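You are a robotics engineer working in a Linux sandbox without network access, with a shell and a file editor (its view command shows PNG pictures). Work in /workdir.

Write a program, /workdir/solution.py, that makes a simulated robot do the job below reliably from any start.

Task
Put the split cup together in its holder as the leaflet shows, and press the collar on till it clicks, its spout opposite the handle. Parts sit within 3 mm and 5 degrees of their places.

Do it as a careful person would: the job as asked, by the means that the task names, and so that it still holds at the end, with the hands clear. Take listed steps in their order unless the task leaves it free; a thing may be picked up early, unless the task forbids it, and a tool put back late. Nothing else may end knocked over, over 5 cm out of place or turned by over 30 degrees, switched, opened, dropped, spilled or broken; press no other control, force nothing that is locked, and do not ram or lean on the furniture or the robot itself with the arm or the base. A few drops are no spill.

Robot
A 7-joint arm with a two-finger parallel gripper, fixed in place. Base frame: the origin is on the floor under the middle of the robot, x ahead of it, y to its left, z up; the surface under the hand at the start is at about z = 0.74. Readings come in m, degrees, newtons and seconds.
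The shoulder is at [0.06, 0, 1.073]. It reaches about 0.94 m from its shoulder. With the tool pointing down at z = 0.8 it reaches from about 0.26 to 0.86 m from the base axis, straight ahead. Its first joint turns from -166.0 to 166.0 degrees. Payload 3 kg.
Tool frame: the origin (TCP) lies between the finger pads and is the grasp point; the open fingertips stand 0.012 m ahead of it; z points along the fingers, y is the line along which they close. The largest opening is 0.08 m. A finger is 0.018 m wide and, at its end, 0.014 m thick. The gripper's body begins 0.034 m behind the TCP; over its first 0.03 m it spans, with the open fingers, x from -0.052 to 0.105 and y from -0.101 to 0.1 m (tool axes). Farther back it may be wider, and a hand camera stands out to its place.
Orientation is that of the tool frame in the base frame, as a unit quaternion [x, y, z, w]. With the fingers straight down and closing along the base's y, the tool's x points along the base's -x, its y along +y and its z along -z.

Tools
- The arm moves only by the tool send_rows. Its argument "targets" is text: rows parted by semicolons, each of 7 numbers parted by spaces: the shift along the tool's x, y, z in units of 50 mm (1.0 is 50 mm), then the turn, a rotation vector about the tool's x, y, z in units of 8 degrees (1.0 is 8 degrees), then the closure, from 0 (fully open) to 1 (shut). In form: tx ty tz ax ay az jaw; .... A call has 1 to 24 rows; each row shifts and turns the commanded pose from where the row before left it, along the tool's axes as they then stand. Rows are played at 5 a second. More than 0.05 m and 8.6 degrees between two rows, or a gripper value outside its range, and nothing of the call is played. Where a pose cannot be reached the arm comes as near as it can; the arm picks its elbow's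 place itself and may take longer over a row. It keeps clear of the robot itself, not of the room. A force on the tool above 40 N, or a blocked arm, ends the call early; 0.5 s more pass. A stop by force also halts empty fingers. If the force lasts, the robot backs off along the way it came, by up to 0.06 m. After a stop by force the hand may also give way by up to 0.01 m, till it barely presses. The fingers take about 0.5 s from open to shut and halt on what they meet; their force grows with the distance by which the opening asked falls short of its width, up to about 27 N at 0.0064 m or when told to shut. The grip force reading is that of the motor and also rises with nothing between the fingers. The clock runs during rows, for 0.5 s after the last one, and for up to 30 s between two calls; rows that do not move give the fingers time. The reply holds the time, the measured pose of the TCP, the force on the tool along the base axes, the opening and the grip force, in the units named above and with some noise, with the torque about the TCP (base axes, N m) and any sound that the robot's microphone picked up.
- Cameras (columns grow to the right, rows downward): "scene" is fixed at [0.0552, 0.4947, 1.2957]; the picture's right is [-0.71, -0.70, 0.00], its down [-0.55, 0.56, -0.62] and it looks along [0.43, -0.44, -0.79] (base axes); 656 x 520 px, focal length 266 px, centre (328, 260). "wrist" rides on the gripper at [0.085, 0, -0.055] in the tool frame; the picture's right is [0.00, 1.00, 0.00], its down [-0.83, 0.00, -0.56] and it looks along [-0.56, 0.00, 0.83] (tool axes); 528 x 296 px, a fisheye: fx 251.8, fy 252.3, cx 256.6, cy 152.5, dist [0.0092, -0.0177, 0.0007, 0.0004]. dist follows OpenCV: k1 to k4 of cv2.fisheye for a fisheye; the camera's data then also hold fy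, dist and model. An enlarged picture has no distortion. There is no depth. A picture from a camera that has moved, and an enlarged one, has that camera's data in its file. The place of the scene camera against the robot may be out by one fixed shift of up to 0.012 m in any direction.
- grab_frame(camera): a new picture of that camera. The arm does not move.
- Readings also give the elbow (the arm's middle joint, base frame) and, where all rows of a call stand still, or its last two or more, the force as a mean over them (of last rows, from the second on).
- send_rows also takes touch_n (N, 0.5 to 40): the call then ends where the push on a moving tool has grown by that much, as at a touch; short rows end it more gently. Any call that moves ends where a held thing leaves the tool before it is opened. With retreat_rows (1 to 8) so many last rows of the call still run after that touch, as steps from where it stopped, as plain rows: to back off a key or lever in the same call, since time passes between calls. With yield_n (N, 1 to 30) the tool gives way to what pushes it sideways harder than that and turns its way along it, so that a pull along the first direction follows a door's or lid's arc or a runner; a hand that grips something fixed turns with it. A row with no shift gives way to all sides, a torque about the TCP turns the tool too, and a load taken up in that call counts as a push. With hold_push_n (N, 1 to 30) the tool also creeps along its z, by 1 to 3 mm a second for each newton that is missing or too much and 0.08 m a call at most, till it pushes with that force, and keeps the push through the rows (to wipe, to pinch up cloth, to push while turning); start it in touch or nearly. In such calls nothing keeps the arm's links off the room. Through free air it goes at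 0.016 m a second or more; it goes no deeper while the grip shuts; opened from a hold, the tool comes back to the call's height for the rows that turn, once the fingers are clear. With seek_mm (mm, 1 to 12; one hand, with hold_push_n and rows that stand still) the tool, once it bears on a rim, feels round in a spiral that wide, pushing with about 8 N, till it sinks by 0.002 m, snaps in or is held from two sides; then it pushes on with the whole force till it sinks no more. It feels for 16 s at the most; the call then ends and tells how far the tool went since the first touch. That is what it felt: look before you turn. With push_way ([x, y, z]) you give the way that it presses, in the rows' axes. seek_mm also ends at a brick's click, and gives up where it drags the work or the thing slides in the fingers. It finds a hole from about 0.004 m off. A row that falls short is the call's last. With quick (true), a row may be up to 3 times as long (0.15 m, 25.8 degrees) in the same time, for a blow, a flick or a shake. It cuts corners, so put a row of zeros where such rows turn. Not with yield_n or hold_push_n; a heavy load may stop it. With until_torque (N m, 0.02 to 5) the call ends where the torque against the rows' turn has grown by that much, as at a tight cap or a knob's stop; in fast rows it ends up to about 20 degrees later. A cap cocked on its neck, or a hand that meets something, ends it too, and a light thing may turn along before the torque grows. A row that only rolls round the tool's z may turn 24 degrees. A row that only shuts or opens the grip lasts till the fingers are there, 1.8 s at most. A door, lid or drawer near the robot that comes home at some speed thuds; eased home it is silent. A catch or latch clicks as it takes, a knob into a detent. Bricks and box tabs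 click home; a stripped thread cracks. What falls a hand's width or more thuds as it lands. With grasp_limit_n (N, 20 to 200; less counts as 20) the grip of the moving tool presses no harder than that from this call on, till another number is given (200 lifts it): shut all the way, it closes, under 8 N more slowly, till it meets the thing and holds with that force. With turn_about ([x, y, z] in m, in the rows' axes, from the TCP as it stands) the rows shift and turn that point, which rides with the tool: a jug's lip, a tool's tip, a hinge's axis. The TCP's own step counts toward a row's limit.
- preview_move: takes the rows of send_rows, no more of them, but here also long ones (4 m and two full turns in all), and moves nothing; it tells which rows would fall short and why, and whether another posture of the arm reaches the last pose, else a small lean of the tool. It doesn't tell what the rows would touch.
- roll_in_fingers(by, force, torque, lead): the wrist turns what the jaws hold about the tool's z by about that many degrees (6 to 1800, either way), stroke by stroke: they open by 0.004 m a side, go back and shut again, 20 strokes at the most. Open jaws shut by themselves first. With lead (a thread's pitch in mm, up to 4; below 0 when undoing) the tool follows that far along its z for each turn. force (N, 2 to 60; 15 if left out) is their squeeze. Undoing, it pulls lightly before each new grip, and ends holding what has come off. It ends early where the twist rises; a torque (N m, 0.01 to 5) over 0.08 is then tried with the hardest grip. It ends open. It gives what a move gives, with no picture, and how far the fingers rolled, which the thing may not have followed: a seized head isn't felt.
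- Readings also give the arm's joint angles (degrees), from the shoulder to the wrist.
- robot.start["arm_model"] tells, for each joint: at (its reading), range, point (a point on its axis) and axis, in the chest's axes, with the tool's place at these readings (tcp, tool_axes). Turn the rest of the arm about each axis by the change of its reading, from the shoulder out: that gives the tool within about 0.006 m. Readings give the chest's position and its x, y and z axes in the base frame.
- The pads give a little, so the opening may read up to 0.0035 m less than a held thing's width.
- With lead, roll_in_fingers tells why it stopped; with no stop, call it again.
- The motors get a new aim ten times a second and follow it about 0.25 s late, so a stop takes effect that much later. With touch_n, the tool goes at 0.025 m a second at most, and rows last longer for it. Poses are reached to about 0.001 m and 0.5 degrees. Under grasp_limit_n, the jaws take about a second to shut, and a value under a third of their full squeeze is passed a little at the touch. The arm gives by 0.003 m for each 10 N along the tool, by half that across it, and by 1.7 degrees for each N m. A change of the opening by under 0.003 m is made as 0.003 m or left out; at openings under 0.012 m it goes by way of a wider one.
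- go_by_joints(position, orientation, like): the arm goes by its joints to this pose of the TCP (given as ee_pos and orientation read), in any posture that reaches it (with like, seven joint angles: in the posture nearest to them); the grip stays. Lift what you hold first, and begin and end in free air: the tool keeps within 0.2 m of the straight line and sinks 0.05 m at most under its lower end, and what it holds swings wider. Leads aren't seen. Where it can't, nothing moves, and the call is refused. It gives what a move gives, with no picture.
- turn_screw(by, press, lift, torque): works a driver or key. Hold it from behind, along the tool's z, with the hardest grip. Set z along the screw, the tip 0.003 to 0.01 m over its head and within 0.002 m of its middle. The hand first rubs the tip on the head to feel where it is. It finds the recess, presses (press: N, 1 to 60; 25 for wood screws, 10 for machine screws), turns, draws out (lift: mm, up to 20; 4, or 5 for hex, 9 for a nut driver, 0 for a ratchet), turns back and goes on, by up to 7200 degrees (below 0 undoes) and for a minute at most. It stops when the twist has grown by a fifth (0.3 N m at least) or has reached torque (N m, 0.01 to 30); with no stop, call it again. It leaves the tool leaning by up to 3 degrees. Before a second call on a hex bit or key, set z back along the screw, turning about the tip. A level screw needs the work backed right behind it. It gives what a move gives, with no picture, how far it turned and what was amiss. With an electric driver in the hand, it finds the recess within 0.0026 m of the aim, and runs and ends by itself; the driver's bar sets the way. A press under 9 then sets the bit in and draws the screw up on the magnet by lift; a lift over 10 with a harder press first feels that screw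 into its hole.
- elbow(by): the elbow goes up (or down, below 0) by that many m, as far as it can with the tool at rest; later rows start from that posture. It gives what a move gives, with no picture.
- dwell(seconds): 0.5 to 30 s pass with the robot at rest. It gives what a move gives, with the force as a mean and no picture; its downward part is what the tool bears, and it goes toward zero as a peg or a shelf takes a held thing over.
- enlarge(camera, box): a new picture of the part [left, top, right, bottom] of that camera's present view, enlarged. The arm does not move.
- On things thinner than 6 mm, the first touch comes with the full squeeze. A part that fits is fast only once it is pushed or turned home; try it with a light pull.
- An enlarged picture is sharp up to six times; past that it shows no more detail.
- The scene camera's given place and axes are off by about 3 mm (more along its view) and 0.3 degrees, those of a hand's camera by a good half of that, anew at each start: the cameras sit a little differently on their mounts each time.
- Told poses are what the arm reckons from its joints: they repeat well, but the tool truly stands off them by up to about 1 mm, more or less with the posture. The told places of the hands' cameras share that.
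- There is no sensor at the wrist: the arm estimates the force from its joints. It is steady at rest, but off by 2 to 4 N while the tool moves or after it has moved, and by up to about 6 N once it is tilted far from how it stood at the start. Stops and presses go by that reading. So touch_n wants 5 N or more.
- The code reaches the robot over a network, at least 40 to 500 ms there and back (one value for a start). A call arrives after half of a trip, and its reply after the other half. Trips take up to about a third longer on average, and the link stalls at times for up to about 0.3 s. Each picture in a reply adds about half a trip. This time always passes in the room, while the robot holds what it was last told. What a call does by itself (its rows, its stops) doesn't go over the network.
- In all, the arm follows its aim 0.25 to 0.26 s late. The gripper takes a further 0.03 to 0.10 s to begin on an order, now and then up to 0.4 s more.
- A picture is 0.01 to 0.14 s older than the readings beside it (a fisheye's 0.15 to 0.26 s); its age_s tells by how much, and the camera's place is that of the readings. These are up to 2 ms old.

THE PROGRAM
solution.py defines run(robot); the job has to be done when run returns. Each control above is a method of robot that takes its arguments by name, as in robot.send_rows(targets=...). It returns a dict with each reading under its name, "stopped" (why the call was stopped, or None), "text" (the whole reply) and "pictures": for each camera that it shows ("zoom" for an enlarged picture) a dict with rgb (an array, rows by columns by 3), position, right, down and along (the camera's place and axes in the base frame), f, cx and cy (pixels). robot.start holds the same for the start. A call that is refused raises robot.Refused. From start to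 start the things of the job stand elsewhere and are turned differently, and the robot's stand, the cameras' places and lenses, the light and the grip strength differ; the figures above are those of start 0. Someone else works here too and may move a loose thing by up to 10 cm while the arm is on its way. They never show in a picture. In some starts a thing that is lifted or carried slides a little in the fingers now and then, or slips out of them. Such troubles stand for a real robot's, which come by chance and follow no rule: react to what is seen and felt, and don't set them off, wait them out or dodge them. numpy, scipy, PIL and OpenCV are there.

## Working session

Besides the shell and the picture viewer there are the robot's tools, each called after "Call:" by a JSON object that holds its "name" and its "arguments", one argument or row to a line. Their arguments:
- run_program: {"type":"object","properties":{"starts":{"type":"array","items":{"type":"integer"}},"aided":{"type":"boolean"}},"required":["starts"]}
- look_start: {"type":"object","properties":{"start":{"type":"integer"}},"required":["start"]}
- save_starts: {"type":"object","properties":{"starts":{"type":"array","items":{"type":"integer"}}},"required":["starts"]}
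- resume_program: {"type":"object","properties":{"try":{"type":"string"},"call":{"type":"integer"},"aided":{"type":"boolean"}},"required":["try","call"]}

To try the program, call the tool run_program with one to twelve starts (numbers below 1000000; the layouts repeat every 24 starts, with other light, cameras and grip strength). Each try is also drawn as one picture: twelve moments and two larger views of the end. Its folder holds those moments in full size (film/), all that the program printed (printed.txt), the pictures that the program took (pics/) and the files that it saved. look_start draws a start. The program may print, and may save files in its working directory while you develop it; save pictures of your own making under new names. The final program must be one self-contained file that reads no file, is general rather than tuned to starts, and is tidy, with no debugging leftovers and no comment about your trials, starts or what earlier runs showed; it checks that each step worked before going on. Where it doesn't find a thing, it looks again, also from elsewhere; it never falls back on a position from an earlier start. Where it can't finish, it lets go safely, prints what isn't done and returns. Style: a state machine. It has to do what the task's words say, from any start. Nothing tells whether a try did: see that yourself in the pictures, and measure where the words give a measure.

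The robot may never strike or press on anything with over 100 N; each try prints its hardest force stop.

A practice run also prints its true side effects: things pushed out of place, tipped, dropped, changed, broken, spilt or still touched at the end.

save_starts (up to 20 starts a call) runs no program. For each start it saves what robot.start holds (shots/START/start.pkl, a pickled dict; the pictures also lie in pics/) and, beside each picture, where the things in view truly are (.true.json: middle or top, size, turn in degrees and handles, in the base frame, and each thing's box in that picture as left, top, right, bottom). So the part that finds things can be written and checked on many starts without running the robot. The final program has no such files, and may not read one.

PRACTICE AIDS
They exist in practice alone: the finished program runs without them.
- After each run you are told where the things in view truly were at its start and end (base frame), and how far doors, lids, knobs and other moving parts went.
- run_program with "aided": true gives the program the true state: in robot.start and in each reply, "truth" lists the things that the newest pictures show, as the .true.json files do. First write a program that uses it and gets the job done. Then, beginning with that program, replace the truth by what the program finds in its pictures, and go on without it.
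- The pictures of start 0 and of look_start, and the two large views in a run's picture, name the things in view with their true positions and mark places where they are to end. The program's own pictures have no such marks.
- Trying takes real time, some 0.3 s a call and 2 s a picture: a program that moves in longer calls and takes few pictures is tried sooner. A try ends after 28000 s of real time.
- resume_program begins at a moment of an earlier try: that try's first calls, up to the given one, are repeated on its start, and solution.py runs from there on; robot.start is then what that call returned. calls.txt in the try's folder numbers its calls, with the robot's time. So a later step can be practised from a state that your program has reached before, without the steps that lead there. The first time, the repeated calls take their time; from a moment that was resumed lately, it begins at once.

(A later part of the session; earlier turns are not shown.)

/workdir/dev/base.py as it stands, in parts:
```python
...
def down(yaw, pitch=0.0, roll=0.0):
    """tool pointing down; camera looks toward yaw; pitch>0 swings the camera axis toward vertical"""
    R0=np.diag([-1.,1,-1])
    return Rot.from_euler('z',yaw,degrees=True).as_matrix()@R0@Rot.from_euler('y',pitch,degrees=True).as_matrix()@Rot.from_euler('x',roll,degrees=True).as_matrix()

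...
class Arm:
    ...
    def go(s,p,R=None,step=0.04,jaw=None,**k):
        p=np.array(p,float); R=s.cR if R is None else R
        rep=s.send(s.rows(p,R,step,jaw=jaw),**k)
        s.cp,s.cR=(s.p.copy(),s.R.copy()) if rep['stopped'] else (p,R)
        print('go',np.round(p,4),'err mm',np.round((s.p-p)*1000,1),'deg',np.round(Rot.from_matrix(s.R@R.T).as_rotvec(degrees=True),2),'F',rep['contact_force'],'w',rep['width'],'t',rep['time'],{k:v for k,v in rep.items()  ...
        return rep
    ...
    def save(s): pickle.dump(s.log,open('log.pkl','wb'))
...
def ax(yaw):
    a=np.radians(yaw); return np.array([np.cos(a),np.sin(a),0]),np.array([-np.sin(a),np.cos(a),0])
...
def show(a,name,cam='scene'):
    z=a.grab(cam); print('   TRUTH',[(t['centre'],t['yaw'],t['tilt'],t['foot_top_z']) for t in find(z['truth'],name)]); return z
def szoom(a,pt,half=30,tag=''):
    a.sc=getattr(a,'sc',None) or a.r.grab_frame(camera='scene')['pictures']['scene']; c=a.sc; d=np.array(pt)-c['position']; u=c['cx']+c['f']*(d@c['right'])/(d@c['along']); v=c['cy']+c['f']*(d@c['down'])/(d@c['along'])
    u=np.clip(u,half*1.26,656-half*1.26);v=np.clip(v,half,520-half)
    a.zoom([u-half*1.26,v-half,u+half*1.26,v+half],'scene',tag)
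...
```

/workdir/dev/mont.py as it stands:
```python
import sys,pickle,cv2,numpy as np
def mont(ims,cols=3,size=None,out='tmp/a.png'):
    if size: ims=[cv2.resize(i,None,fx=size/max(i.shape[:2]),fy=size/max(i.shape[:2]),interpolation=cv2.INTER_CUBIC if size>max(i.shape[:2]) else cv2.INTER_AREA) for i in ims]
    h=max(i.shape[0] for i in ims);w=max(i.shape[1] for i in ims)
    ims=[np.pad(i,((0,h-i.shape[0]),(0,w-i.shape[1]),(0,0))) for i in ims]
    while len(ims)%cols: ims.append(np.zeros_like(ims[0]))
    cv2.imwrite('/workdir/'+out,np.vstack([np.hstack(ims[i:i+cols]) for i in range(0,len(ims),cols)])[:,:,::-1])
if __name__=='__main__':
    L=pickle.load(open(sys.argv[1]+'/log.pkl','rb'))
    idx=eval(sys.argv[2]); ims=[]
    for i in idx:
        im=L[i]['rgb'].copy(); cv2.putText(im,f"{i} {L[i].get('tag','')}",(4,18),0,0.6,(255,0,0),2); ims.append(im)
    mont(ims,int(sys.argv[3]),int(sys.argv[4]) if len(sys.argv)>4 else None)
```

View /workdir/tmp/a.png

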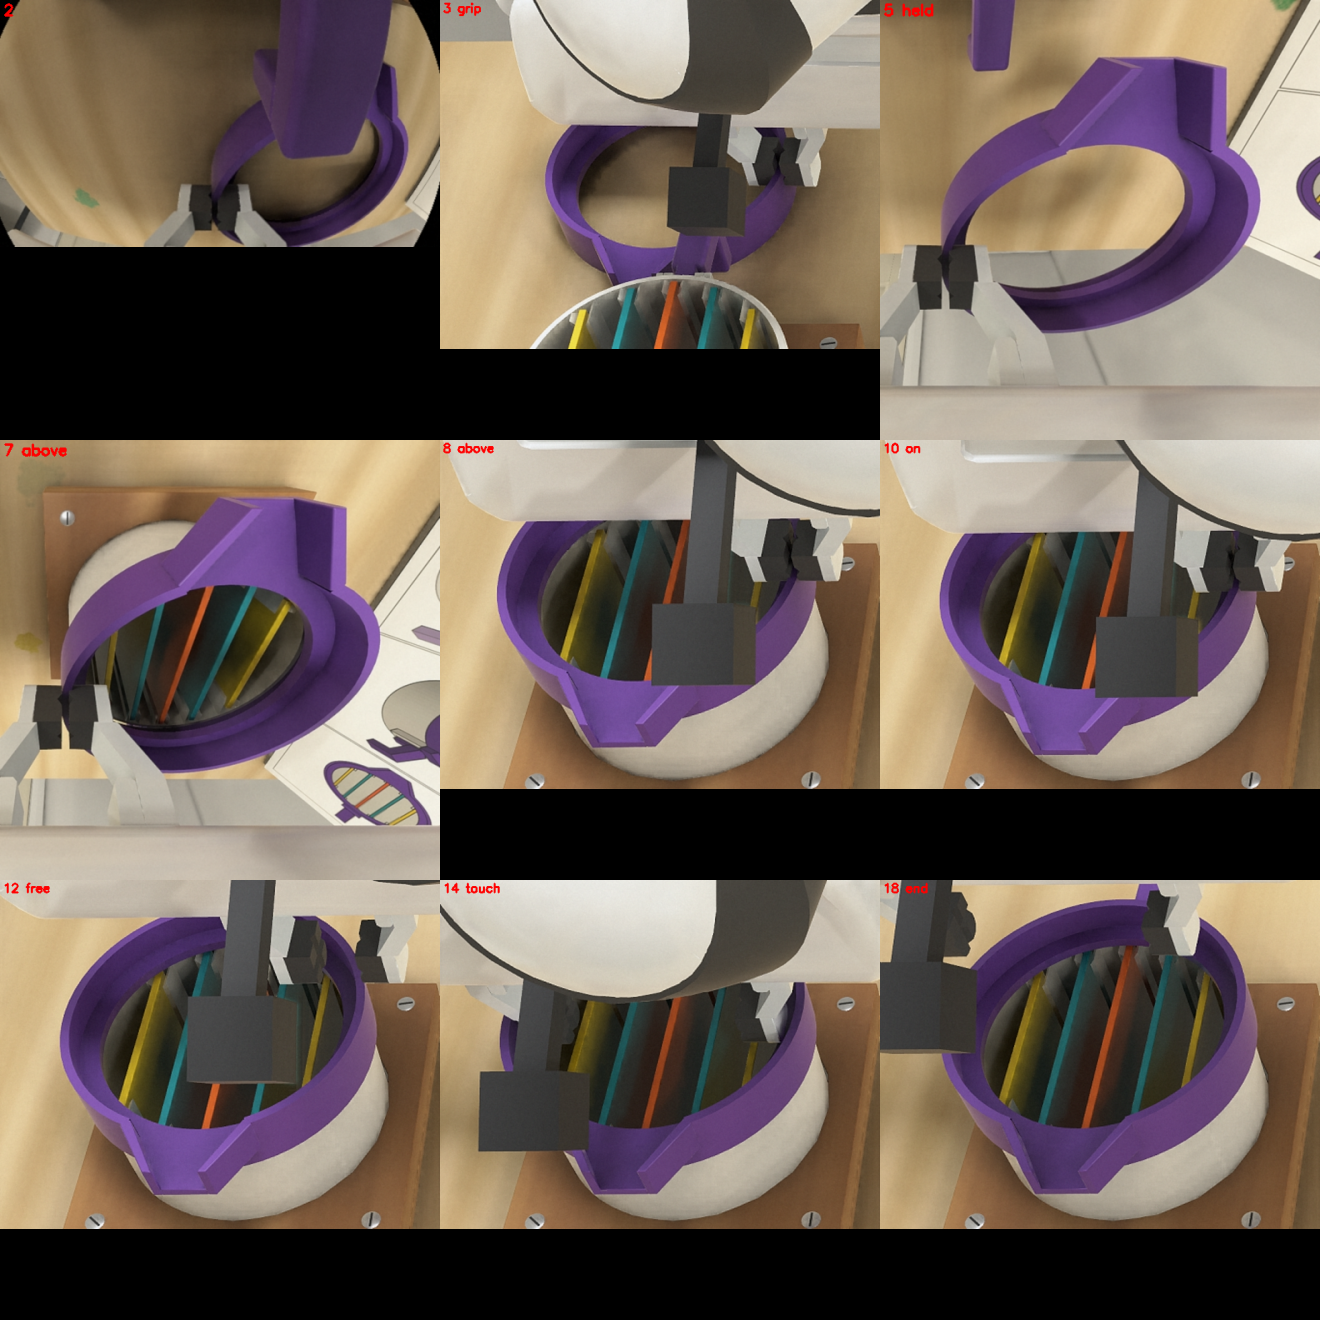

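```bash
cd /workdir && tail -8 runs/009_start0/calls.txt; cat > dev/e5.py <<'E'
def run(robot):
    a=Arm(robot); a.jaw=1-0.066/0.08
    cy=-45; ex,ey=ax(cy); c=np.array([0.4538,0.3762,0.808])
    try:
        a.go([0.454,0.3767,0.8276])
        a.go([0.454,0.3767,0.8186],step=0.003)
        for i in range(10):
            r=a.go(a.cp-0.001*Z)
            if r['stopped']: break
        show(a,'collar','wrist'); szoom(a,c,30,tag='pressed')
        a.go(a.cp+0.06*Z);show(a,'collar','wrist'); szoom(a,c,30,tag='end')
    finally: a.save()
E
cat dev/base.py dev/e5.py > solution.py
```

```text
195 171.0 s send_rows
196 171.9 s send_rows
197 172.8 s send_rows
198 172.9 s grab_frame
199 173.2 s enlarge
200 174.4 s send_rows
201 174.6 s grab_frame
202 174.8 s enlarge
```

Call:
{"name": "resume_program", "arguments": {
  "try": "runs/009_start0",
  "call": 202,
  "aided": true
}}

```text
start 0: the program ran to its end; ended at 188 s after 18 calls; force stops 0; side effects: none; picture: runs/010_start0/film.png
truly, at the start (base frame, m): short divider middle [0.355, 0.499, 0.775], turned -53.0 degrees; medium divider middle [0.279, 0.44, 0.775], turned -53.0 degrees; long divider middle [0.381, 0.518, 0.775], turned -53.0 degrees; medium divider middle [0.33, 0.479, 0.775], turned -53.0 degrees; short divider middle [0.304, 0.46, 0.775], turned -53.0 degrees; slide-in handle middle [0.503, 0.245, 0.756], turned -30.0 degrees; spout collar middle [0.593, 0.287, 0.752], turned -47.0 degrees; split cup body middle [0.457, 0.373, 0.777], turned -45.0 degrees; slotted block middle [0.33, 0.479, 0.751], turned -53.0 degrees; split cup leaflet middle [0.648, 0.547, 0.873], turned -39.0 degrees; drip tray middle [0.182, 0.67, 0.747], turned -45.0 degrees; pouring strainer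 middle [0.058, 0.546, 0.757], turned -45.0 degrees
truly, at the end (base frame, m): short divider middle [0.478, 0.4, 0.779], turned -45.0 degrees; medium divider middle [0.466, 0.388, 0.779], turned -45.0 degrees; long divider middle [0.454, 0.377, 0.779], turned -45.0 degrees; medium divider middle [0.442, 0.365, 0.779], turned -45.0 degrees; short divider middle [0.43, 0.353, 0.779], turned -45.0 degrees; slide-in handle middle [0.509, 0.322, 0.782], turned -45.0 degrees; spout collar middle [0.451, 0.379, 0.812], turned -44.0 degrees; split cup body middle [0.457, 0.374, 0.777], turned -45.0 degrees; slotted block middle [0.33, 0.479, 0.751], turned -53.0 degrees; split cup leaflet middle [0.648, 0.547, 0.873], turned -39.0 degrees; drip tray middle [0.182, 0.67, 0.747], turned -45.0 degrees; pouring strainer middle [0.058, 0.546, 0.757], turned -45.0 degrees
go [0.454  0.3767 0.8276] err mm [0.4 0.  0.8] deg [0. 0. 0.] F [-0.2, 2.0, 1.3] w 0.0655 t 175.7 {}
go [0.454  0.3767 0.8186] err mm [ 0.6 -0.1  6.7] deg [ 0.11 -0.04 -0.  ] F [-3.5, -2.0, 15.3] w 0.0655 t 177.2 {}
go [0.454  0.3767 0.8176] err mm [ 0.7 -0.1  7.7] deg [ 0.11 -0.04 -0.  ] F [-4.1, -2.7, 18.0] w 0.0655 t 178.1 {}
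go [0.454  0.3767 0.8166] err mm [0.7 0.  8.7] deg [ 0.11 -0.04 -0.  ] F [-4.8, -3.6, 20.1] w 0.0655 t 178.9 {}
go [0.454  0.3767 0.8156] err mm [ 0.8 -0.1  9.6] deg [ 0.11 -0.04 -0.  ] F [-5.5, -3.9, 22.5] w 0.0655 t 179.8 {}
go [0.454  0.3767 0.8146] err mm [ 0.4 -0.4  9.6] deg [0. 0. 0.] F [-6.3, -7.1, 24.6] w 0.0657 t 180.6 {'heard': 'snap'}
go [0.454  0.3767 0.8136] err mm [ 0.4 -0.4 10.6] deg [ 0.11 -0.04 -0.  ] F [-5.2, -6.2, 25.6] w 0.0657 t 181.5 {}
go [0.454  0.3767 0.8126] err mm [ 0.4 -0.4 11.6] deg [ 0.11 -0.04 -0.  ] F [-5.7, -6.9, 27.9] w 0.0657 t 182.3 {}
go [0.454  0.3767 0.8116] err mm [ 0.5 -0.4 12.6] deg [0. 0. 0.] F [-6.2, -7.3, 30.2] w 0.0657 t 183.2 {}
go [0.454  0.3767 0.8106] err mm [ 0.5 -0.4 13.6] deg [ 0.11 -0.04 -0.  ] F [-6.7, -8.1, 32.5] w 0.0657 t 184.1 {}
go [0.454  0.3767 0.8096] err mm [ 0.5 -0.4 14.5] deg [0. 0. 0.] F [-7.4, -8.7, 34.8] w 0.0657 t 184.9 {}
go [0.454  0.3767 0.8086] err mm [ 0.5 -0.4 15.5] deg [0. 0. 0.] F [-8.0, -9.2, 37.3] w 0.0657 t 185.8 {}
   TRUTH [([0.452, 0.379, 0.812], -44.0, 0, [0.8, 0.824])]
go [0.454  0.3767 0.8686] err mm [-0.3 -0.2  0.4] deg [0. 0. 0.] F [-0.1, 0.1, -0.9] w 0.0655 t 187.6 {}
   TRUTH [([0.451, 0.379, 0.812], -44.0, 0, [0.8, 0.824])]
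```

```bash
cd /workdir && df -h . | tail -1
cat > dev/e6.py <<'E'
import numpy as np, cv2, pickle
from scipy.spatial.transform import Rotation as Rot
Z=np.array([0,0,1.])
def ax(yaw):
    a=np.radians(yaw); return np.array([np.cos(a),np.sin(a),0]),np.array([-np.sin(a),np.cos(a),0])
def wrap(a,c=0,per=360): return (a-c+per/2)%per-per/2+c
def azim(p): return np.degrees(np.arctan2(p[1],p[0]-0.06))
def rad(p): return np.hypot(p[1],p[0]-0.06)
def project(c,P):
    d=np.asarray(P,float)-c['position']
    x=d@c['right'];y=d@c['down'];z=d@c['along']
    if c.get('model')=='fisheye':
        r=np.hypot(x,y)+1e-12; th=np.arctan2(r,z); k=c['dist']; t2=th*th
        td=th*(1+t2*(k[0]+t2*(k[1]+t2*(k[2]+t2*k[3]))))
        return np.stack([c['cx']+c['f']*td*x/r,c['cy']+c['fy']*td*y/r],-1)
    return np.stack([c['cx']+c['f']*x/z,c['cy']+c['f']*y/z],-1)
def orient(p,yaw):
    R=Rot.from_euler('z',yaw,degrees=True).as_matrix()@np.diag([-1.,1,-1])
    reach=0.088+np.sqrt(0.7193**2-(p[2]+0.21-1.073)**2)-0.006
    lean=np.arcsin(np.clip((rad(p)-reach)/0.21,0,0.6))
    _,t=ax(azim(p))
    return Rot.from_rotvec(-t*lean).as_matrix()@R
class Lost(Exception): pass
class Arm:
    def __init__(s,robot):
        s.r=robot; s.jaw=0.0; s.take(robot.start); s.log=[]; s.cp=s.p.copy(); s.cR=s.R.copy(); s.n=0; s.T={}
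        s.yaw=wrap(np.degrees(np.arctan2(-s.R[1,0],-s.R[0,0])),azim(s.p)+45)
        s.cams={k:dict(v) for k,v in robot.start['pictures'].items()}
    def take(s,rep):
        s.rep=rep; s.p=np.array(rep['ee_pos']); s.R=Rot.from_quat(rep['orientation']).as_matrix()
        if 'heard' in rep: print('HEARD',rep['heard'],rep['time'])
    def play(s,poses,**k):
        for i in range(0,len(poses),24):
            rows=[];p0,R0=s.cp,s.cR
            for p,R in poses[i:i+24]:
                rows.append(list(R0.T@(p-p0)/0.05)+list(Rot.from_matrix(R0.T@R).as_rotvec(degrees=True)/8)+[s.jaw]); p0,R0=p,R
            s.take(s.r.send_rows(targets='; '.join(' '.join('%.5f'%v for v in r) for r in rows),**k)); s.n+=1
            if s.rep['stopped']:
                if 'as much as was asked' not in s.rep['stopped']: print('STOP',s.rep['time'],s.rep['stopped'])
                pts=np.array([s.cp]+[p for p,_ in poses[i:i+24]]); Rs=[s.cR]+[R for _,R in poses[i:i+24]]
                d=pts[1:]-pts[:-1]; t=np.clip(((s.p-pts[:-1])*d).sum(1)/((d*d).sum(1)+1e-12),0,1); q=pts[:-1]+d*t[:,None]; j=np.argmin(np.linalg.norm(q-s.p,axis=1))
                s.cp=q[j]; s.cR=Rs[j]@Rot.from_rotvec(Rot.from_matrix(Rs[j].T@Rs[j+1]).as_rotvec()*t[j]).as_matrix()
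                return True
            s.cp,s.cR=p0,R0
        return False
    def go(s,p,yaw=None,step=0.03,width=None,still=1,**k):
        if width is not None: s.jaw=1-width/0.08
        p=np.array(p,float); yaw=s.yaw if yaw is None else wrap(yaw,azim(p)+45)
        n=max(1,int(np.ceil(np.linalg.norm(p-s.cp)/step)),int(np.ceil(abs(yaw-s.yaw)/7)))
        poses=[]
        for t in np.arange(1,n+1)/n:
            q=s.cp+(p-s.cp)*t; poses.append((q,orient(q,s.yaw+(yaw-s.yaw)*t)))
        st=s.play(poses+[poses[-1]]*still,**k)
        s.yaw=wrap(np.degrees(np.arctan2(-s.cR[1,0],-s.cR[0,0])),azim(s.cp)+45)
        e=np.linalg.norm(s.p-p)
        if not st and e>0.002: print('OFF',np.round(p,3),np.round((s.p-p)*1000,1),s.rep['joint angles'],s.rep['contact_force'])
        if st and 'as much as was asked' not in s.rep['stopped']: raise Lost()
        return st
    def grip(s,width):
        s.jaw=1-width/0.08; s.play([(s.cp,s.cR)]*2); return s.rep['width']
    def note(s,r,cam,tag):
        s.n+=1; z={k:v for k,v in r['pictures'][cam].items() if k!='rgb'}
        s.log.append(dict(n=s.n,cam=cam,tag=tag,p=s.p.copy(),R=s.R.copy(),width=s.rep['width'],truth=r.get('truth'),time=s.rep['time'])); return r.get('truth')
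    def grab(s,tag,cam='wrist'): return s.note(s.r.grab_frame(camera=cam),cam,tag)
    def zoom(s,tag,pts):
        c=dict(s.cams['wrist']); st=s.r.start; p0=np.array(st['ee_pos']); R0=Rot.from_quat(st['orientation']).as_matrix()
        uv=project(c,p0+(np.array(pts)-s.p)@s.R@R0.T)
        lo=np.clip(uv.min(0),0,[500,270]); hi=np.clip(uv.max(0),lo+20,[528,296])
        return s.note(s.r.enlarge(camera='wrist',box=[int(lo[0]),int(lo[1]),int(hi[0]),int(hi[1])]),'zoom',tag)
def cyl(c,r,z0,z1):
    a=np.linspace(0,2*np.pi,16); return [[c[0]+r*np.cos(t),c[1]+r*np.sin(t),z] for t in a for z in (z0,z1)]
def find(T,name,near=None):
    L=[t for t in T if name in t['name']]
    if near is not None: L.sort(key=lambda t:np.linalg.norm(np.array(t['centre'])-near))
    return L
def inhand(a,T,name,tag):
    L=find(T,name,a.p)
    if not L: print('   ',tag,name,'not in truth'); return None
    t=L[0]; v=a.R.T@(np.array(t['centre'])-a.p)*1000
    print('   ',tag,name,'in tool',np.round(v,1),'dyaw',round(wrap(t['yaw']-a.yaw,0,180),1),'tilt',t['tilt'],'h',round(1000*(t['foot_top_z'][1]-t['foot_top_z'][0])),'w',a.rep['width'],'t',a.rep['time']); return t
def okyaw(yaw,p): return -108<wrap(yaw-azim(p),45)<198
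def lost(a,name):
    a.r.dwell(seconds=1); a.n+=1
    T=a.grab('lost')+a.grab('lost','scene'); print('LOST',name,'at',a.p,'w',a.rep['width'],[(t['centre'],t['yaw'],t['tilt'],t['foot_top_z']) for t in find(T,name,a.p)[:1]])
    a.go([a.cp[0],a.cp[1],0.93]); a.grab('lost'); a.grip(0.03)
def run(robot):
    a=Arm(robot)
    try: job(a)
    finally: pickle.dump(a.log,open('log.pkl','wb'))
def job(a):
    T=a.r.start['truth']
    g=np.mean([t['centre'] for t in find(T,'collar')+find(T,'divider')+find(T,'handle')],0)
    for i in range(2):
        e,_=ax(azim(g)); p=g-0.14*e; p[2]=1.02
        a.go(p,azim(g),width=0.08); T=a.grab('survey')
        if find(T,'cup body'): g=np.array(find(T,'cup body')[0]['centre'])
    T=T+a.grab('scene','scene')+a.r.start['truth']
    cup=find(T,'cup body')[0]; cy=cup['yaw']; ex,ey=ax(cy); c=np.array(cup['centre'])-0.0045*ex; c[2]=0.808
    seen={}
    for t in T: seen.setdefault((t['name'],tuple(t['centre'])),t)
    T=list(seen.values())
    print('LAYOUT',[(t['name'],t['centre'],t['yaw'],round(rad(t['centre']),3)) for t in T if any(k in t['name'] for k in('cup','long','collar','handle','block'))])
    for d in (180,90,0):
        e,_=ax(cy+d); a.go(c+0.085*Z-0.01*e,cy+d); a.zoom('cup',cyl(c,0.075,0.76,0.81))
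    divs=find(T,'long div')+find(T,'medium div')+find(T,'short div')
    for d,off in zip(divs,(0,0.017,-0.017,0.034,-0.034)):
      try:
        name=d['name']
        for k in range(3):
            p=np.array(d['centre']); p[2]=0.804-0.010
            yaw=d['yaw'] if okyaw(d['yaw'],p) else d['yaw']+180
            a.go(p+0.085*Z,yaw,width=0.016); T2=a.zoom('hover '+name,cyl(p,0.065,0.746,0.804))
            d2=find(T2,name,np.array(d['centre']))
            if not d2 or np.linalg.norm(np.array(d2[0]['centre'])-d['centre'])<0.003: break
            print('MOVED',name,d['centre'],d['yaw'],d2[0]['centre'],d2[0]['yaw']); d=d2[0]
        a.go(p+0.028*Z); a.go(p,step=0.01,touch_n=10); a.grip(0)
        box=lambda:[a.p+a.R@np.array(v) for v in [(0.056,0.01,0.05),(0.056,-0.01,0.05),(-0.055,0.03,-0.012),(-0.055,-0.03,-0.012),(0.056,0.015,-0.012),(0.056,-0.015,-0.012)]]
        inhand(a,a.zoom('grip '+name,box()),name,'grip')
        a.go(p+0.025*Z,step=0.01,still=0); a.go(p+0.085*Z); inhand(a,a.zoom('lift '+name,box()),name,'lift')
        q=c+off*ey+0.048*Z
        a.go(q+0.02*Z,cy); a.go(q+0.008*Z); t=inhand(a,a.zoom('above '+name,box()),name,'above'); a.zoom('abovecup '+name,cyl(c,0.065,0.76,0.81))
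        if t is not None:
            dv=np.array(t['centre'])-a.p; q[:2]-=dv[:2]*(np.linalg.norm(dv[:2])>0.0012); a.go(q+0.008*Z)
        q[2]=0.808+0.014
        if a.go(q,step=0.004,touch_n=10): print('JAM',name,a.p,a.rep['contact_force'])
        a.grip(0.016); a.go(a.cp+0.06*Z); t=find(a.zoom('done '+name,cyl(c,0.065,0.76,0.81)),name,q); print('    done',t and (t[0]['centre'],t[0]['tilt']))
      except Lost: lost(a,name)
    for name in ('handle','collar'):
      try:
        d=find(T,name)[0]
        for k in range(3):
            p=np.array(d['centre']); e,_=ax(azim(p)); v=p-0.05*e; v[2]=0.92
            a.go([a.cp[0],a.cp[1],0.92],still=0); a.go(v,azim(p),width=0.08); T2=a.grab('look '+name); a.zoom('look '+name,cyl(p,0.085 if name=='collar' else 0.04,0.74,0.77))
            d2=find(T2,name)
            if not d2 or np.linalg.norm(np.array(d2[0]['centre'])-d['centre'])<0.003: break
            print('MOVED',name,d['centre'],d['yaw'],d2[0]['centre'],d2[0]['yaw']); d=d2[0]
        hx,hy=ax(d['yaw']); best=[]
        if name=='handle':
            for f in (0,180):
                g=p+0.003*hx; g[2]=0.772; e,_=ax(d['yaw']+f)
                best.append((okyaw(d['yaw']+f,g)+min(0.1,np.linalg.norm((g-0.085*e-c)[:2])),f,np.array([0.0545+0.0227+0.003,0]),g))
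        else:
            k0=p+0.0042*hx
            for an in range(-130,131,10):
                for f in (an+90,an-90):
                    g=k0+0.055*ax(d['yaw']+an)[0]; g[2]=0.7665; e,e2=ax(d['yaw']+f); q=c+0.055*ax(cy+an)[0]
                    clear=min(np.linalg.norm((g+w-c-u*ex)[:2])-r for w in (-0.085*e,0.08*e2,-0.08*e2,0*e) for u,r in ((0,0.075),(0.08,0.04)))
                    best.append((okyaw(d['yaw']+f,g)+okyaw(cy+f,q)+10*min(0.02,clear)-10*max(0,rad(g)-0.77)-10*max(0,rad(q)-0.77)-0.3*rad(g),f,0.055*ax(an)[0][:2],g))
        _,f,o,g=max(best,key=lambda b:b[0])
        if name=='handle':
            e,e2=ax(d['yaw']+f)
            if min(np.linalg.norm((g+w-c)[:2]) for w in (-0.085*e,0.08*e2,-0.08*e2,0*e))<0.09: g[2]=0.7765
        print('  grasp',name,f,np.round(o,3),np.round(g,3))
        a.go([g[0],g[1],0.92],d['yaw']+f,width=0.04 if name=='handle' else 0.018); a.go(g+0.05*Z)
        T2=a.zoom('hover '+name,cyl(p,0.085 if name=='collar' else 0.04,0.74,0.77)); d2=find(T2,name)
        if d2 and np.linalg.norm(np.array(d2[0]['centre'])-d['centre'])>0.003: print('MOVED late',name,d['centre'],d2[0]['centre'])
        a.go(g,step=0.01,touch_n=10); a.grip(0); rel=a.R.T@(p-a.p)
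        box=lambda: cyl(a.p+a.R@rel,0.08 if name=='collar' else 0.035,a.p[2]-0.04,a.p[2]+0.004)
        inhand(a,a.zoom('grip '+name,box()),name,'grip')
        a.go(g+0.03*Z,step=0.01,still=0); a.go([g[0],g[1],0.88]); inhand(a,a.zoom('lift '+name,box()),name,'lift')
        q=c+o[0]*ex+o[1]*ey; q[2]=(0.797 if name=='handle' else 0.808)+g[2]-0.74
        a.go([q[0],q[1],0.88],cy+f); a.zoom('highcup '+name,cyl(c,0.065,0.76,0.81)); a.go(q+0.015*Z); t=inhand(a,a.zoom('above '+name,box()),name,'above'); a.zoom('abovecup '+name,cyl(c,0.065,0.76,0.81))
        if t is not None:
            dv=a.R@rel-(np.array(t['centre'])-a.p); q[:2]+=dv[:2]*(np.linalg.norm(dv[:2])>0.0012)
        a.go(q+0.005*Z)
        a.go(q-0.04*Z,step=0.004,touch_n=8); print('    sank',round((q[2]-a.p[2])*1000,1))
        a.grip(0.035 if name=='handle' else 0.016); a.go([a.cp[0],a.cp[1],0.88]); t=find(a.zoom('done '+name,cyl(c,0.1,0.76,0.82)),name); print('    done',t and (t[0]['centre'],t[0]['tilt']))
      except Lost: lost(a,name)
    a.go(c+0.07*Z,cy,width=0.066); a.zoom('set collar',cyl(c,0.085,0.78,0.825)); a.go(c+0.035*Z)
    a.go(c,step=0.003,touch_n=6); z0=a.p[2]
    for dz in (0.008,0.003,0.002,0.002):
        try: a.go(a.cp-dz*Z,step=0.002)
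        except Lost: break
        print('  press',round((z0-a.p[2])*1000,1),a.rep['contact_force'])
        if 'heard' in a.rep: break
    a.go(c+0.08*Z); a.zoom('end',cyl(c,0.1,0.78,0.825))
E
cp dev/e6.py solution.py
```

```text
/dev/vda        252G  1.6G   80G   2% /
```

Call:
{"name": "run_program", "arguments": {
  "starts": [1,2,3],
  "aided": true
}}

```text
start 1: the program ran to its end; ended at 209 s after 159 calls; force stops 0; side effects: none; picture: runs/011_start1/film.png
truly, at the start (base frame, m): short divider middle [0.018, 0.774, 0.775], turned -9.0 degrees; medium divider middle [0.003, 0.679, 0.775], turned -9.0 degrees; long divider middle [0.023, 0.805, 0.775], turned -9.0 degrees; medium divider middle [0.013, 0.742, 0.775], turned -9.0 degrees; short divider middle [0.008, 0.711, 0.775], turned -9.0 degrees; slide-in handle middle [0.329, 0.603, 0.756], turned 172.0 degrees; spout collar middle [0.383, 0.771, 0.752], turned -176.0 degrees; pouring strainer middle [-0.195, 0.627, 0.757], turned 0.0 degrees
truly, at the end (base frame, m): short divider middle [0.206, 0.799, 0.809], turned -6.0 degrees; medium divider middle [0.205, 0.804, 0.779], turned 1.0 degrees; long divider middle [0.205, 0.787, 0.779], turned 1.0 degrees; medium divider middle [0.206, 0.77, 0.779], turned 1.0 degrees; short divider middle [0.207, 0.754, 0.779], turned 1.0 degrees; slide-in handle middle [0.303, 0.758, 0.756], turned 82.0 degrees; spout collar middle [0.202, 0.787, 0.814], turned 5.0 degrees; split cup body middle [0.21, 0.788, 0.777], turned 1.0 degrees; split cup leaflet middle [0.215, 1.03, 0.873], turned 15.0 degrees; slotted block middle [0.013, 0.742, 0.751], turned -9.0 degrees
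.2 tilt 9 h 59 w 0.0027 t 99.9
JAM short divider [0.2056 0.8189 0.8557] [-0.1, -2.4, 0.5]
    done ([0.205, 0.793, 0.809], 90)
    grip short divider in tool [ 0.2 -0.5 18.5] dyaw 0.0 tilt 0 h 58 w 0.0027 t 114.2
    lift short divider in tool [ 0.4 -0.5 18.1] dyaw 0.0 tilt 0 h 57 w 0.0027 t 117.2
    above short divider in tool [-0.  -0.2 18.6] dyaw 0.0 tilt 0 h 57 w 0.0027 t 121.0
    done ([0.205, 0.753, 0.779], 0)
  grasp handle 0 [0.08 0.  ] [0.326 0.603 0.772]
    grip handle in tool [ 2.7  0.2 15.8] dyaw 0.0 tilt 0 h 32 w 0.0133 t 144.2
    lift handle in tool [ 2.1  0.6 15.4] dyaw 0.0 tilt 0 h 32 w 0.0133 t 147.6
    above handle in tool [ 4.7 -0.6 16. ] dyaw 0.1 tilt 5 h 35 w 0.0133 t 156.3
    sank -2.4
    done ([0.304, 0.757, 0.756], 180)
  grasp collar -60 [0.048 0.027] [0.333 0.74  0.766]
    grip collar in tool [  1.3 -57.5  13.5] dyaw 62.0 tilt 0 h 24 w 0.0031 t 176.5
    lift collar in tool [  1.6 -57.9  13.8] dyaw 62.0 tilt 0 h 24 w 0.0031 t 179.9
OFF [0.252 0.814 0.85 ] [ 1.1 -1.8 -0.3] [55.2, 91.6, 86.2, 35.9, -90.2, 76.8, -208.9] [0.7, -2.2, -3.3]
    above collar in tool [  3.  -59.4  12.8] dyaw 62.2 tilt 10 h 49 w 0.0031 t 190.5
OFF [0.254 0.814 0.84 ] [-0.5 -2.4 -0.4] [54.5, 92.2, 85.5, 37.0, -90.3, 75.9, -208.7] [-1.0, -2.7, -1.1]
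OFF [0.254 0.814 0.794] [-0.5 -2.5 44.7] [54.5, 92.2, 85.5, 37.0, -90.3, 75.9, -208.7] [-1.0, -3.0, -1.2]
    sank -4.7
OFF [0.254 0.814 0.88 ] [-0.9 -3.   6.3] [54.0, 88.0, 85.6, 38.0, -87.6, 79.4, -209.1] [1.4, -1.1, -1.5]
    done ([0.202, 0.787, 0.814], 1)
OFF [0.204 0.787 0.878] [47.3 22.6  8.7] [53.3, 87.8, 85.3, 39.5, -87.8, 79.7, -208.8] [0.5, -1.6, -0.9]
OFF [0.204 0.787 0.843] [47.  23.6 30.3] [53.1, 88.6, 84.4, 39.8, -88.0, 78.1, -208.5] [0.7, -1.5, -1.3]
OFF [0.204 0.787 0.808] [47.5 24.3 50.1] [54.0, 89.7, 83.6, 38.4, -87.8, 76.8, -209.1] [1.1, -2.1, -1.3]
OFF [0.204 0.787 0.8  ] [47.5 25.5 50.6] [54.1, 90.2, 83.0, 38.3, -88.0, 75.8, -208.5] [1.5, -0.6, -2.0]
  press 7.5 [1.5, -0.6, -2.0]
OFF [0.204 0.787 0.797] [47.7 25.3 50.6] [54.3, 90.4, 82.8, 38.0, -88.0, 75.5, -208.6] [0.4, -2.0, -2.8]
  press 10.5 [0.4, -2.0, -2.8]
OFF [0.204 0.787 0.795] [47.9 25.4 50.5] [54.4, 90.6, 82.7, 37.8, -88.0, 75.3, -208.7] [0.6, -2.3, -2.0]
  press 12.6 [0.6, -2.3, -2.0]
OFF [0.204 0.787 0.793] [47.6 25.3 50.5] [54.5, 90.7, 82.6, 37.6, -87.9, 75.2, -208.8] [1.8, -2.6, -1.6]
  press 14.6 [1.8, -2.6, -1.6]
OFF [0.204 0.787 0.888] [43.8 10.8 49.3] [47.0, 81.8, 83.5, 50.0, -83.0, 80.9, -204.9] [0.3, -1.8, -2.8]

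start 2: the program ran to its end; ended at 186 s after 158 calls; force stops 0; side effects: none; picture: runs/011_start2/film.png
truly, at the start (base frame, m): short divider middle [0.521, 0.583, 0.775], turned -17.0 degrees; medium divider middle [0.492, 0.491, 0.775], turned -17.0 degrees; long divider middle [0.53, 0.613, 0.775], turned -17.0 degrees; medium divider middle [0.511, 0.552, 0.775], turned -17.0 degrees; short divider middle [0.502, 0.522, 0.775], turned -17.0 degrees; slide-in handle middle [0.617, 0.28, 0.756], turned 173.0 degrees; spout collar middle [0.788, 0.325, 0.752], turned -160.0 degrees; split cup body middle [0.669, 0.444, 0.777], turned -45.0 degrees; slotted block middle [0.511, 0.552, 0.751], turned -17.0 degrees
truly, at the end (base frame, m): short divider middle [0.689, 0.472, 0.779], turned -44.0 degrees; medium divider middle [0.678, 0.46, 0.779], turned -44.0 degrees; long divider middle [0.666, 0.448, 0.779], turned -44.0 degrees; medium divider middle [0.654, 0.435, 0.779], turned -44.0 degrees; short divider middle [0.642, 0.423, 0.779], turned -44.0 degrees; slide-in handle middle [0.721, 0.394, 0.782], turned -44.0 degrees; spout collar middle [0.663, 0.45, 0.812], turned -44.0 degrees; split cup body middle [0.669, 0.444, 0.777], turned -44.0 degrees; slotted block middle [0.511, 0.552, 0.751], turned -17.0 degrees; split cup leaflet middle [0.852, 0.645, 0.873], turned -62.0 degrees; drip tray middle [0.394, 0.74, 0.747], turned -45.0 degrees
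.779], 0)
    grip medium divider in tool [-0.5  0.1 18.3] dyaw 0.0 tilt 0 h 58 w 0.0024 t 40.0
    lift medium divider in tool [-1.1  0.2 18.6] dyaw 0.0 tilt 0 h 58 w 0.0024 t 42.4
    above medium divider in tool [-1.4 -0.3 18.6] dyaw 0.0 tilt 0 h 58 w 0.0024 t 45.6
    done ([0.677, 0.46, 0.779], 0)
    grip medium divider in tool [-0.5 -0.3 18.6] dyaw 0.0 tilt 0 h 58 w 0.0024 t 58.7
    lift medium divider in tool [-0.4 -0.3 19. ] dyaw 0.0 tilt 0 h 58 w 0.0024 t 61.1
    above medium divider in tool [-1.1 -0.4 18.8] dyaw 0.0 tilt 0 h 58 w 0.0024 t 64.3
    done ([0.654, 0.435, 0.779], 0)
    grip short divider in tool [-0.5 -0.7 19.8] dyaw 0.0 tilt 0 h 58 w 0.0024 t 77.8
    lift short divider in tool [-0.3 -0.3 30. ] dyaw 0.0 tilt 1 h 58 w 0.0022 t 80.2
    above short divider in tool [-0.4 -1.1 29.9] dyaw 0.0 tilt 1 h 58 w 0.0022 t 83.5
    done ([0.689, 0.472, 0.779], 0)
    grip short divider in tool [-0.6 -0.7 19.9] dyaw 0.0 tilt 0 h 58 w 0.0024 t 96.6
    lift short divider in tool [-0.5 -0.2 19.8] dyaw 0.0 tilt 0 h 58 w 0.0024 t 99.0
    above short divider in tool [-0.1 -0.5 19.8] dyaw 0.0 tilt 0 h 58 w 0.0024 t 102.0
    done ([0.641, 0.423, 0.779], 0)
  grasp handle 0 [0.08 0.  ] [0.614 0.28  0.772]
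    grip handle in tool [ 3.5  0.3 17.4] dyaw 0.0 tilt 0 h 32 w 0.0132 t 123.5
    lift handle in tool [ 3.9 -0.2 17.4] dyaw 0.0 tilt 0 h 32 w 0.0132 t 126.3
OFF [0.723 0.39  0.844] [-1.3  0.3  1.5] [47.3, 60.0, -27.4, 63.8, 26.7, 62.0, 64.5] [-0.9, 0.9, 0.1]
    above handle in tool [ 2.4 -0.7 17.5] dyaw 0.0 tilt 0 h 32 w 0.0132 t 135.3
OFF [0.722 0.392 0.834] [-0.7  0.8  1.8] [47.1, 61.2, -27.1, 63.0, 26.8, 61.5, 64.7] [2.3, 1.8, 1.0]
    sank 28.3
    done ([0.721, 0.393, 0.782], 2)
  grasp collar -90 [0.055 0.   ] [0.732 0.305 0.766]
    grip collar in tool [  0.7 -58.6  14.4] dyaw -90.0 tilt 0 h 24 w 0.0029 t 154.7
    lift collar in tool [  0.9 -58.3  14.4] dyaw -89.0 tilt 0 h 24 w 0.0029 t 157.5
    above collar in tool [ -0.3 -57.7  14.4] dyaw -90.0 tilt 0 h 25 w 0.0029 t 163.0
    sank 3.2
    done ([0.663, 0.45, 0.813], 0)
OFF [0.666 0.447 0.819] [-0.1  0.5  7.8] [53.0, 57.6, -24.6, 70.4, 24.9, 57.0, 69.9] [-1.8, -0.3, 13.2]
  press 0.2 [-1.8, -0.3, 13.2]
OFF [0.666 0.447 0.816] [-0.   0.7 10.7] [53.0, 57.7, -24.6, 70.3, 24.9, 57.0, 69.9] [-3.4, -1.5, 18.2]
  press 0.3 [-3.4, -1.5, 18.2]
HEARD snap 184.6
OFF [0.666 0.447 0.814] [-0.1  0.5 11.8] [52.9, 57.8, -24.5, 70.2, 24.9, 57.0, 69.9] [-6.5, -4.1, 22.1]
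  press 1.2 [-6.5, -4.1, 22.1]

start 3: the program ran to its end; ended at 191 s after 162 calls; force stops 0; side effects: none; picture: runs/011_start3/film.png
truly, at the start (base frame, m): short divider middle [0.44, 0.585, 0.775], turned -22.0 degrees; medium divider middle [0.403, 0.497, 0.775], turned -22.0 degrees; long divider middle [0.452, 0.615, 0.775], turned -22.0 degrees; medium divider middle [0.428, 0.556, 0.775], turned -22.0 degrees; short divider middle [0.415, 0.526, 0.775], turned -22.0 degrees; slide-in handle middle [0.516, 0.192, 0.756], turned -122.0 degrees; spout collar middle [0.707, 0.307, 0.752], turned -117.0 degrees
truly, at the end (base frame, m): short divider middle [0.584, 0.436, 0.779], turned -45.0 degrees; medium divider middle [0.573, 0.424, 0.779], turned -45.0 degrees; long divider middle [0.561, 0.412, 0.779], turned -45.0 degrees; medium divider middle [0.548, 0.4, 0.779], turned -45.0 degrees; short divider middle [0.536, 0.388, 0.779], turned -45.0 degrees; slide-in handle middle [0.625, 0.296, 0.748], turned 142.0 degrees; spout collar middle [0.706, 0.364, 0.752], turned -119.0 degrees; split cup body middle [0.563, 0.409, 0.777], turned -45.0 degrees; slotted block middle [0.428, 0.556, 0.751], turned -22.0 degrees; split cup leaflet middle [0.713, 0.599, 0.873], turned -41.0 degrees; drip tray middle [0.288, 0.705, 0.747], turned -45.0 degrees
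 0 h 58 w 0.0024 t 101.8
OFF [0.415 0.526 0.879] [ 0.7 -0.5  1.9] [59.6, 28.6, -3.9, 108.3, 2.8, 43.1, 76.1] [0.9, 0.7, -1.2]
    lift short divider in tool [ 0.8  0.1 30.9] dyaw 0.0 tilt 0 h 58 w 0.002 t 104.4
OFF [0.536 0.388 0.864] [0.9 0.1 1.9] [49.2, 27.8, -10.5, 112.9, 7.7, 40.1, 78.9] [0.7, -0.3, 2.6]
    above short divider in tool [ 0.3  0.9 30.9] dyaw 0.0 tilt 0 h 58 w 0.002 t 107.7
OFF [0.536 0.388 0.864] [0.9 0.1 1.9] [49.2, 27.8, -10.5, 112.9, 7.7, 40.1, 78.9] [0.7, -0.3, 2.6]
OFF [0.536 0.388 0.882] [ 0.6 -0.4  2. ] [49.3, 25.7, -10.6, 113.0, 6.9, 42.0, 79.4] [1.4, 0.4, -0.5]
    done ([0.536, 0.388, 0.779], 0)
  grasp handle 180 [0.08 0.  ] [0.514 0.189 0.772]
OFF [0.514 0.189 0.772] [0.8 0.3 2.2] [32.9, 26.0, -8.5, 136.7, 11.5, 17.9, -43.5] [0.5, 0.7, 0.7]
    grip handle in tool [-2.9 -0.3 18.1] dyaw 1.0 tilt 0 h 32 w 0.0132 t 126.7
    lift handle in tool [-2.7  0.1 17.4] dyaw 0.0 tilt 0 h 32 w 0.0132 t 129.6
OFF [0.617 0.355 0.844] [1.  0.  2.2] [30.7, 36.0, 2.0, 101.4, -1.8, 42.6, -101.1] [0.6, 0.2, 1.2]
    above handle in tool [-2.1  0.  17.2] dyaw 0.0 tilt 0 h 32 w 0.0132 t 134.1
OFF [0.617 0.355 0.834] [1.2 0.  2.4] [30.7, 37.1, 2.0, 101.2, -1.9, 41.7, -101.0] [-0.1, 0.4, 1.3]
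    sank -3.8
    done ([0.619, 0.292, 0.748], 90)
MOVED collar [0.707, 0.307, 0.752] -117.0 [0.712, 0.305, 0.752] -117.0
  grasp collar -130 [ 0.042 -0.035] [0.659 0.28  0.766]
MOVED late collar [0.712, 0.305, 0.752] [0.706, 0.364, 0.752]
    grip collar in tool [-60.  -74.9  14.2] dyaw -52.0 tilt 0 h 24 w 0.0 t 156.2
    lift collar in tool [-59.8 -74.4 128.2] dyaw -52.0 tilt 0 h 24 w 0.0 t 159.1
    above collar in tool [140.2   5.3  98.1] dyaw 56.0 tilt 0 h 24 w 0.0 t 163.7
    sank 41.2
    done ([0.706, 0.364, 0.752], 0)
OFF [0.56  0.412 0.878] [ 1.2 -0.2 -2.4] [59.6, 33.4, -22.1, 104.2, 17.1, 45.8, 73.6] [-0.4, 0.5, 0.9]
OFF [0.56  0.412 0.843] [ 1.7  0.1 -2.3] [59.9, 37.4, -22.3, 103.8, 20.1, 42.8, 71.8] [0.4, -0.3, 1.9]
OFF [0.56  0.412 0.811] [2.4 0.6 7.8] [59.0, 40.0, -21.1, 103.1, 20.9, 40.8, 71.3] [-2.3, -1.8, 15.2]
  press 0.2 [-2.3, -1.8, 15.2]
OFF [0.56  0.412 0.808] [ 2.5  0.9 10.9] [59.0, 40.0, -21.1, 103.0, 20.9, 40.9, 71.3] [-4.3, -3.2, 21.1]
  press 0.1 [-4.3, -3.2, 21.1]
OFF [0.56  0.412 0.806] [ 2.5  0.9 12.8] [59.0, 40.1, -21.1, 103.0, 20.9, 40.9, 71.3] [-5.8, -4.4, 25.1]
  press 0.2 [-5.8, -4.4, 25.1]
OFF [0.56  0.412 0.804] [ 2.5  0.9 14.7] [58.9, 40.1, -21.0, 102.9, 20.9, 40.9, 71.3] [-7.3, -5.5, 29.1]
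  press 0.3 [-7.3, -5.5, 29.1]
```

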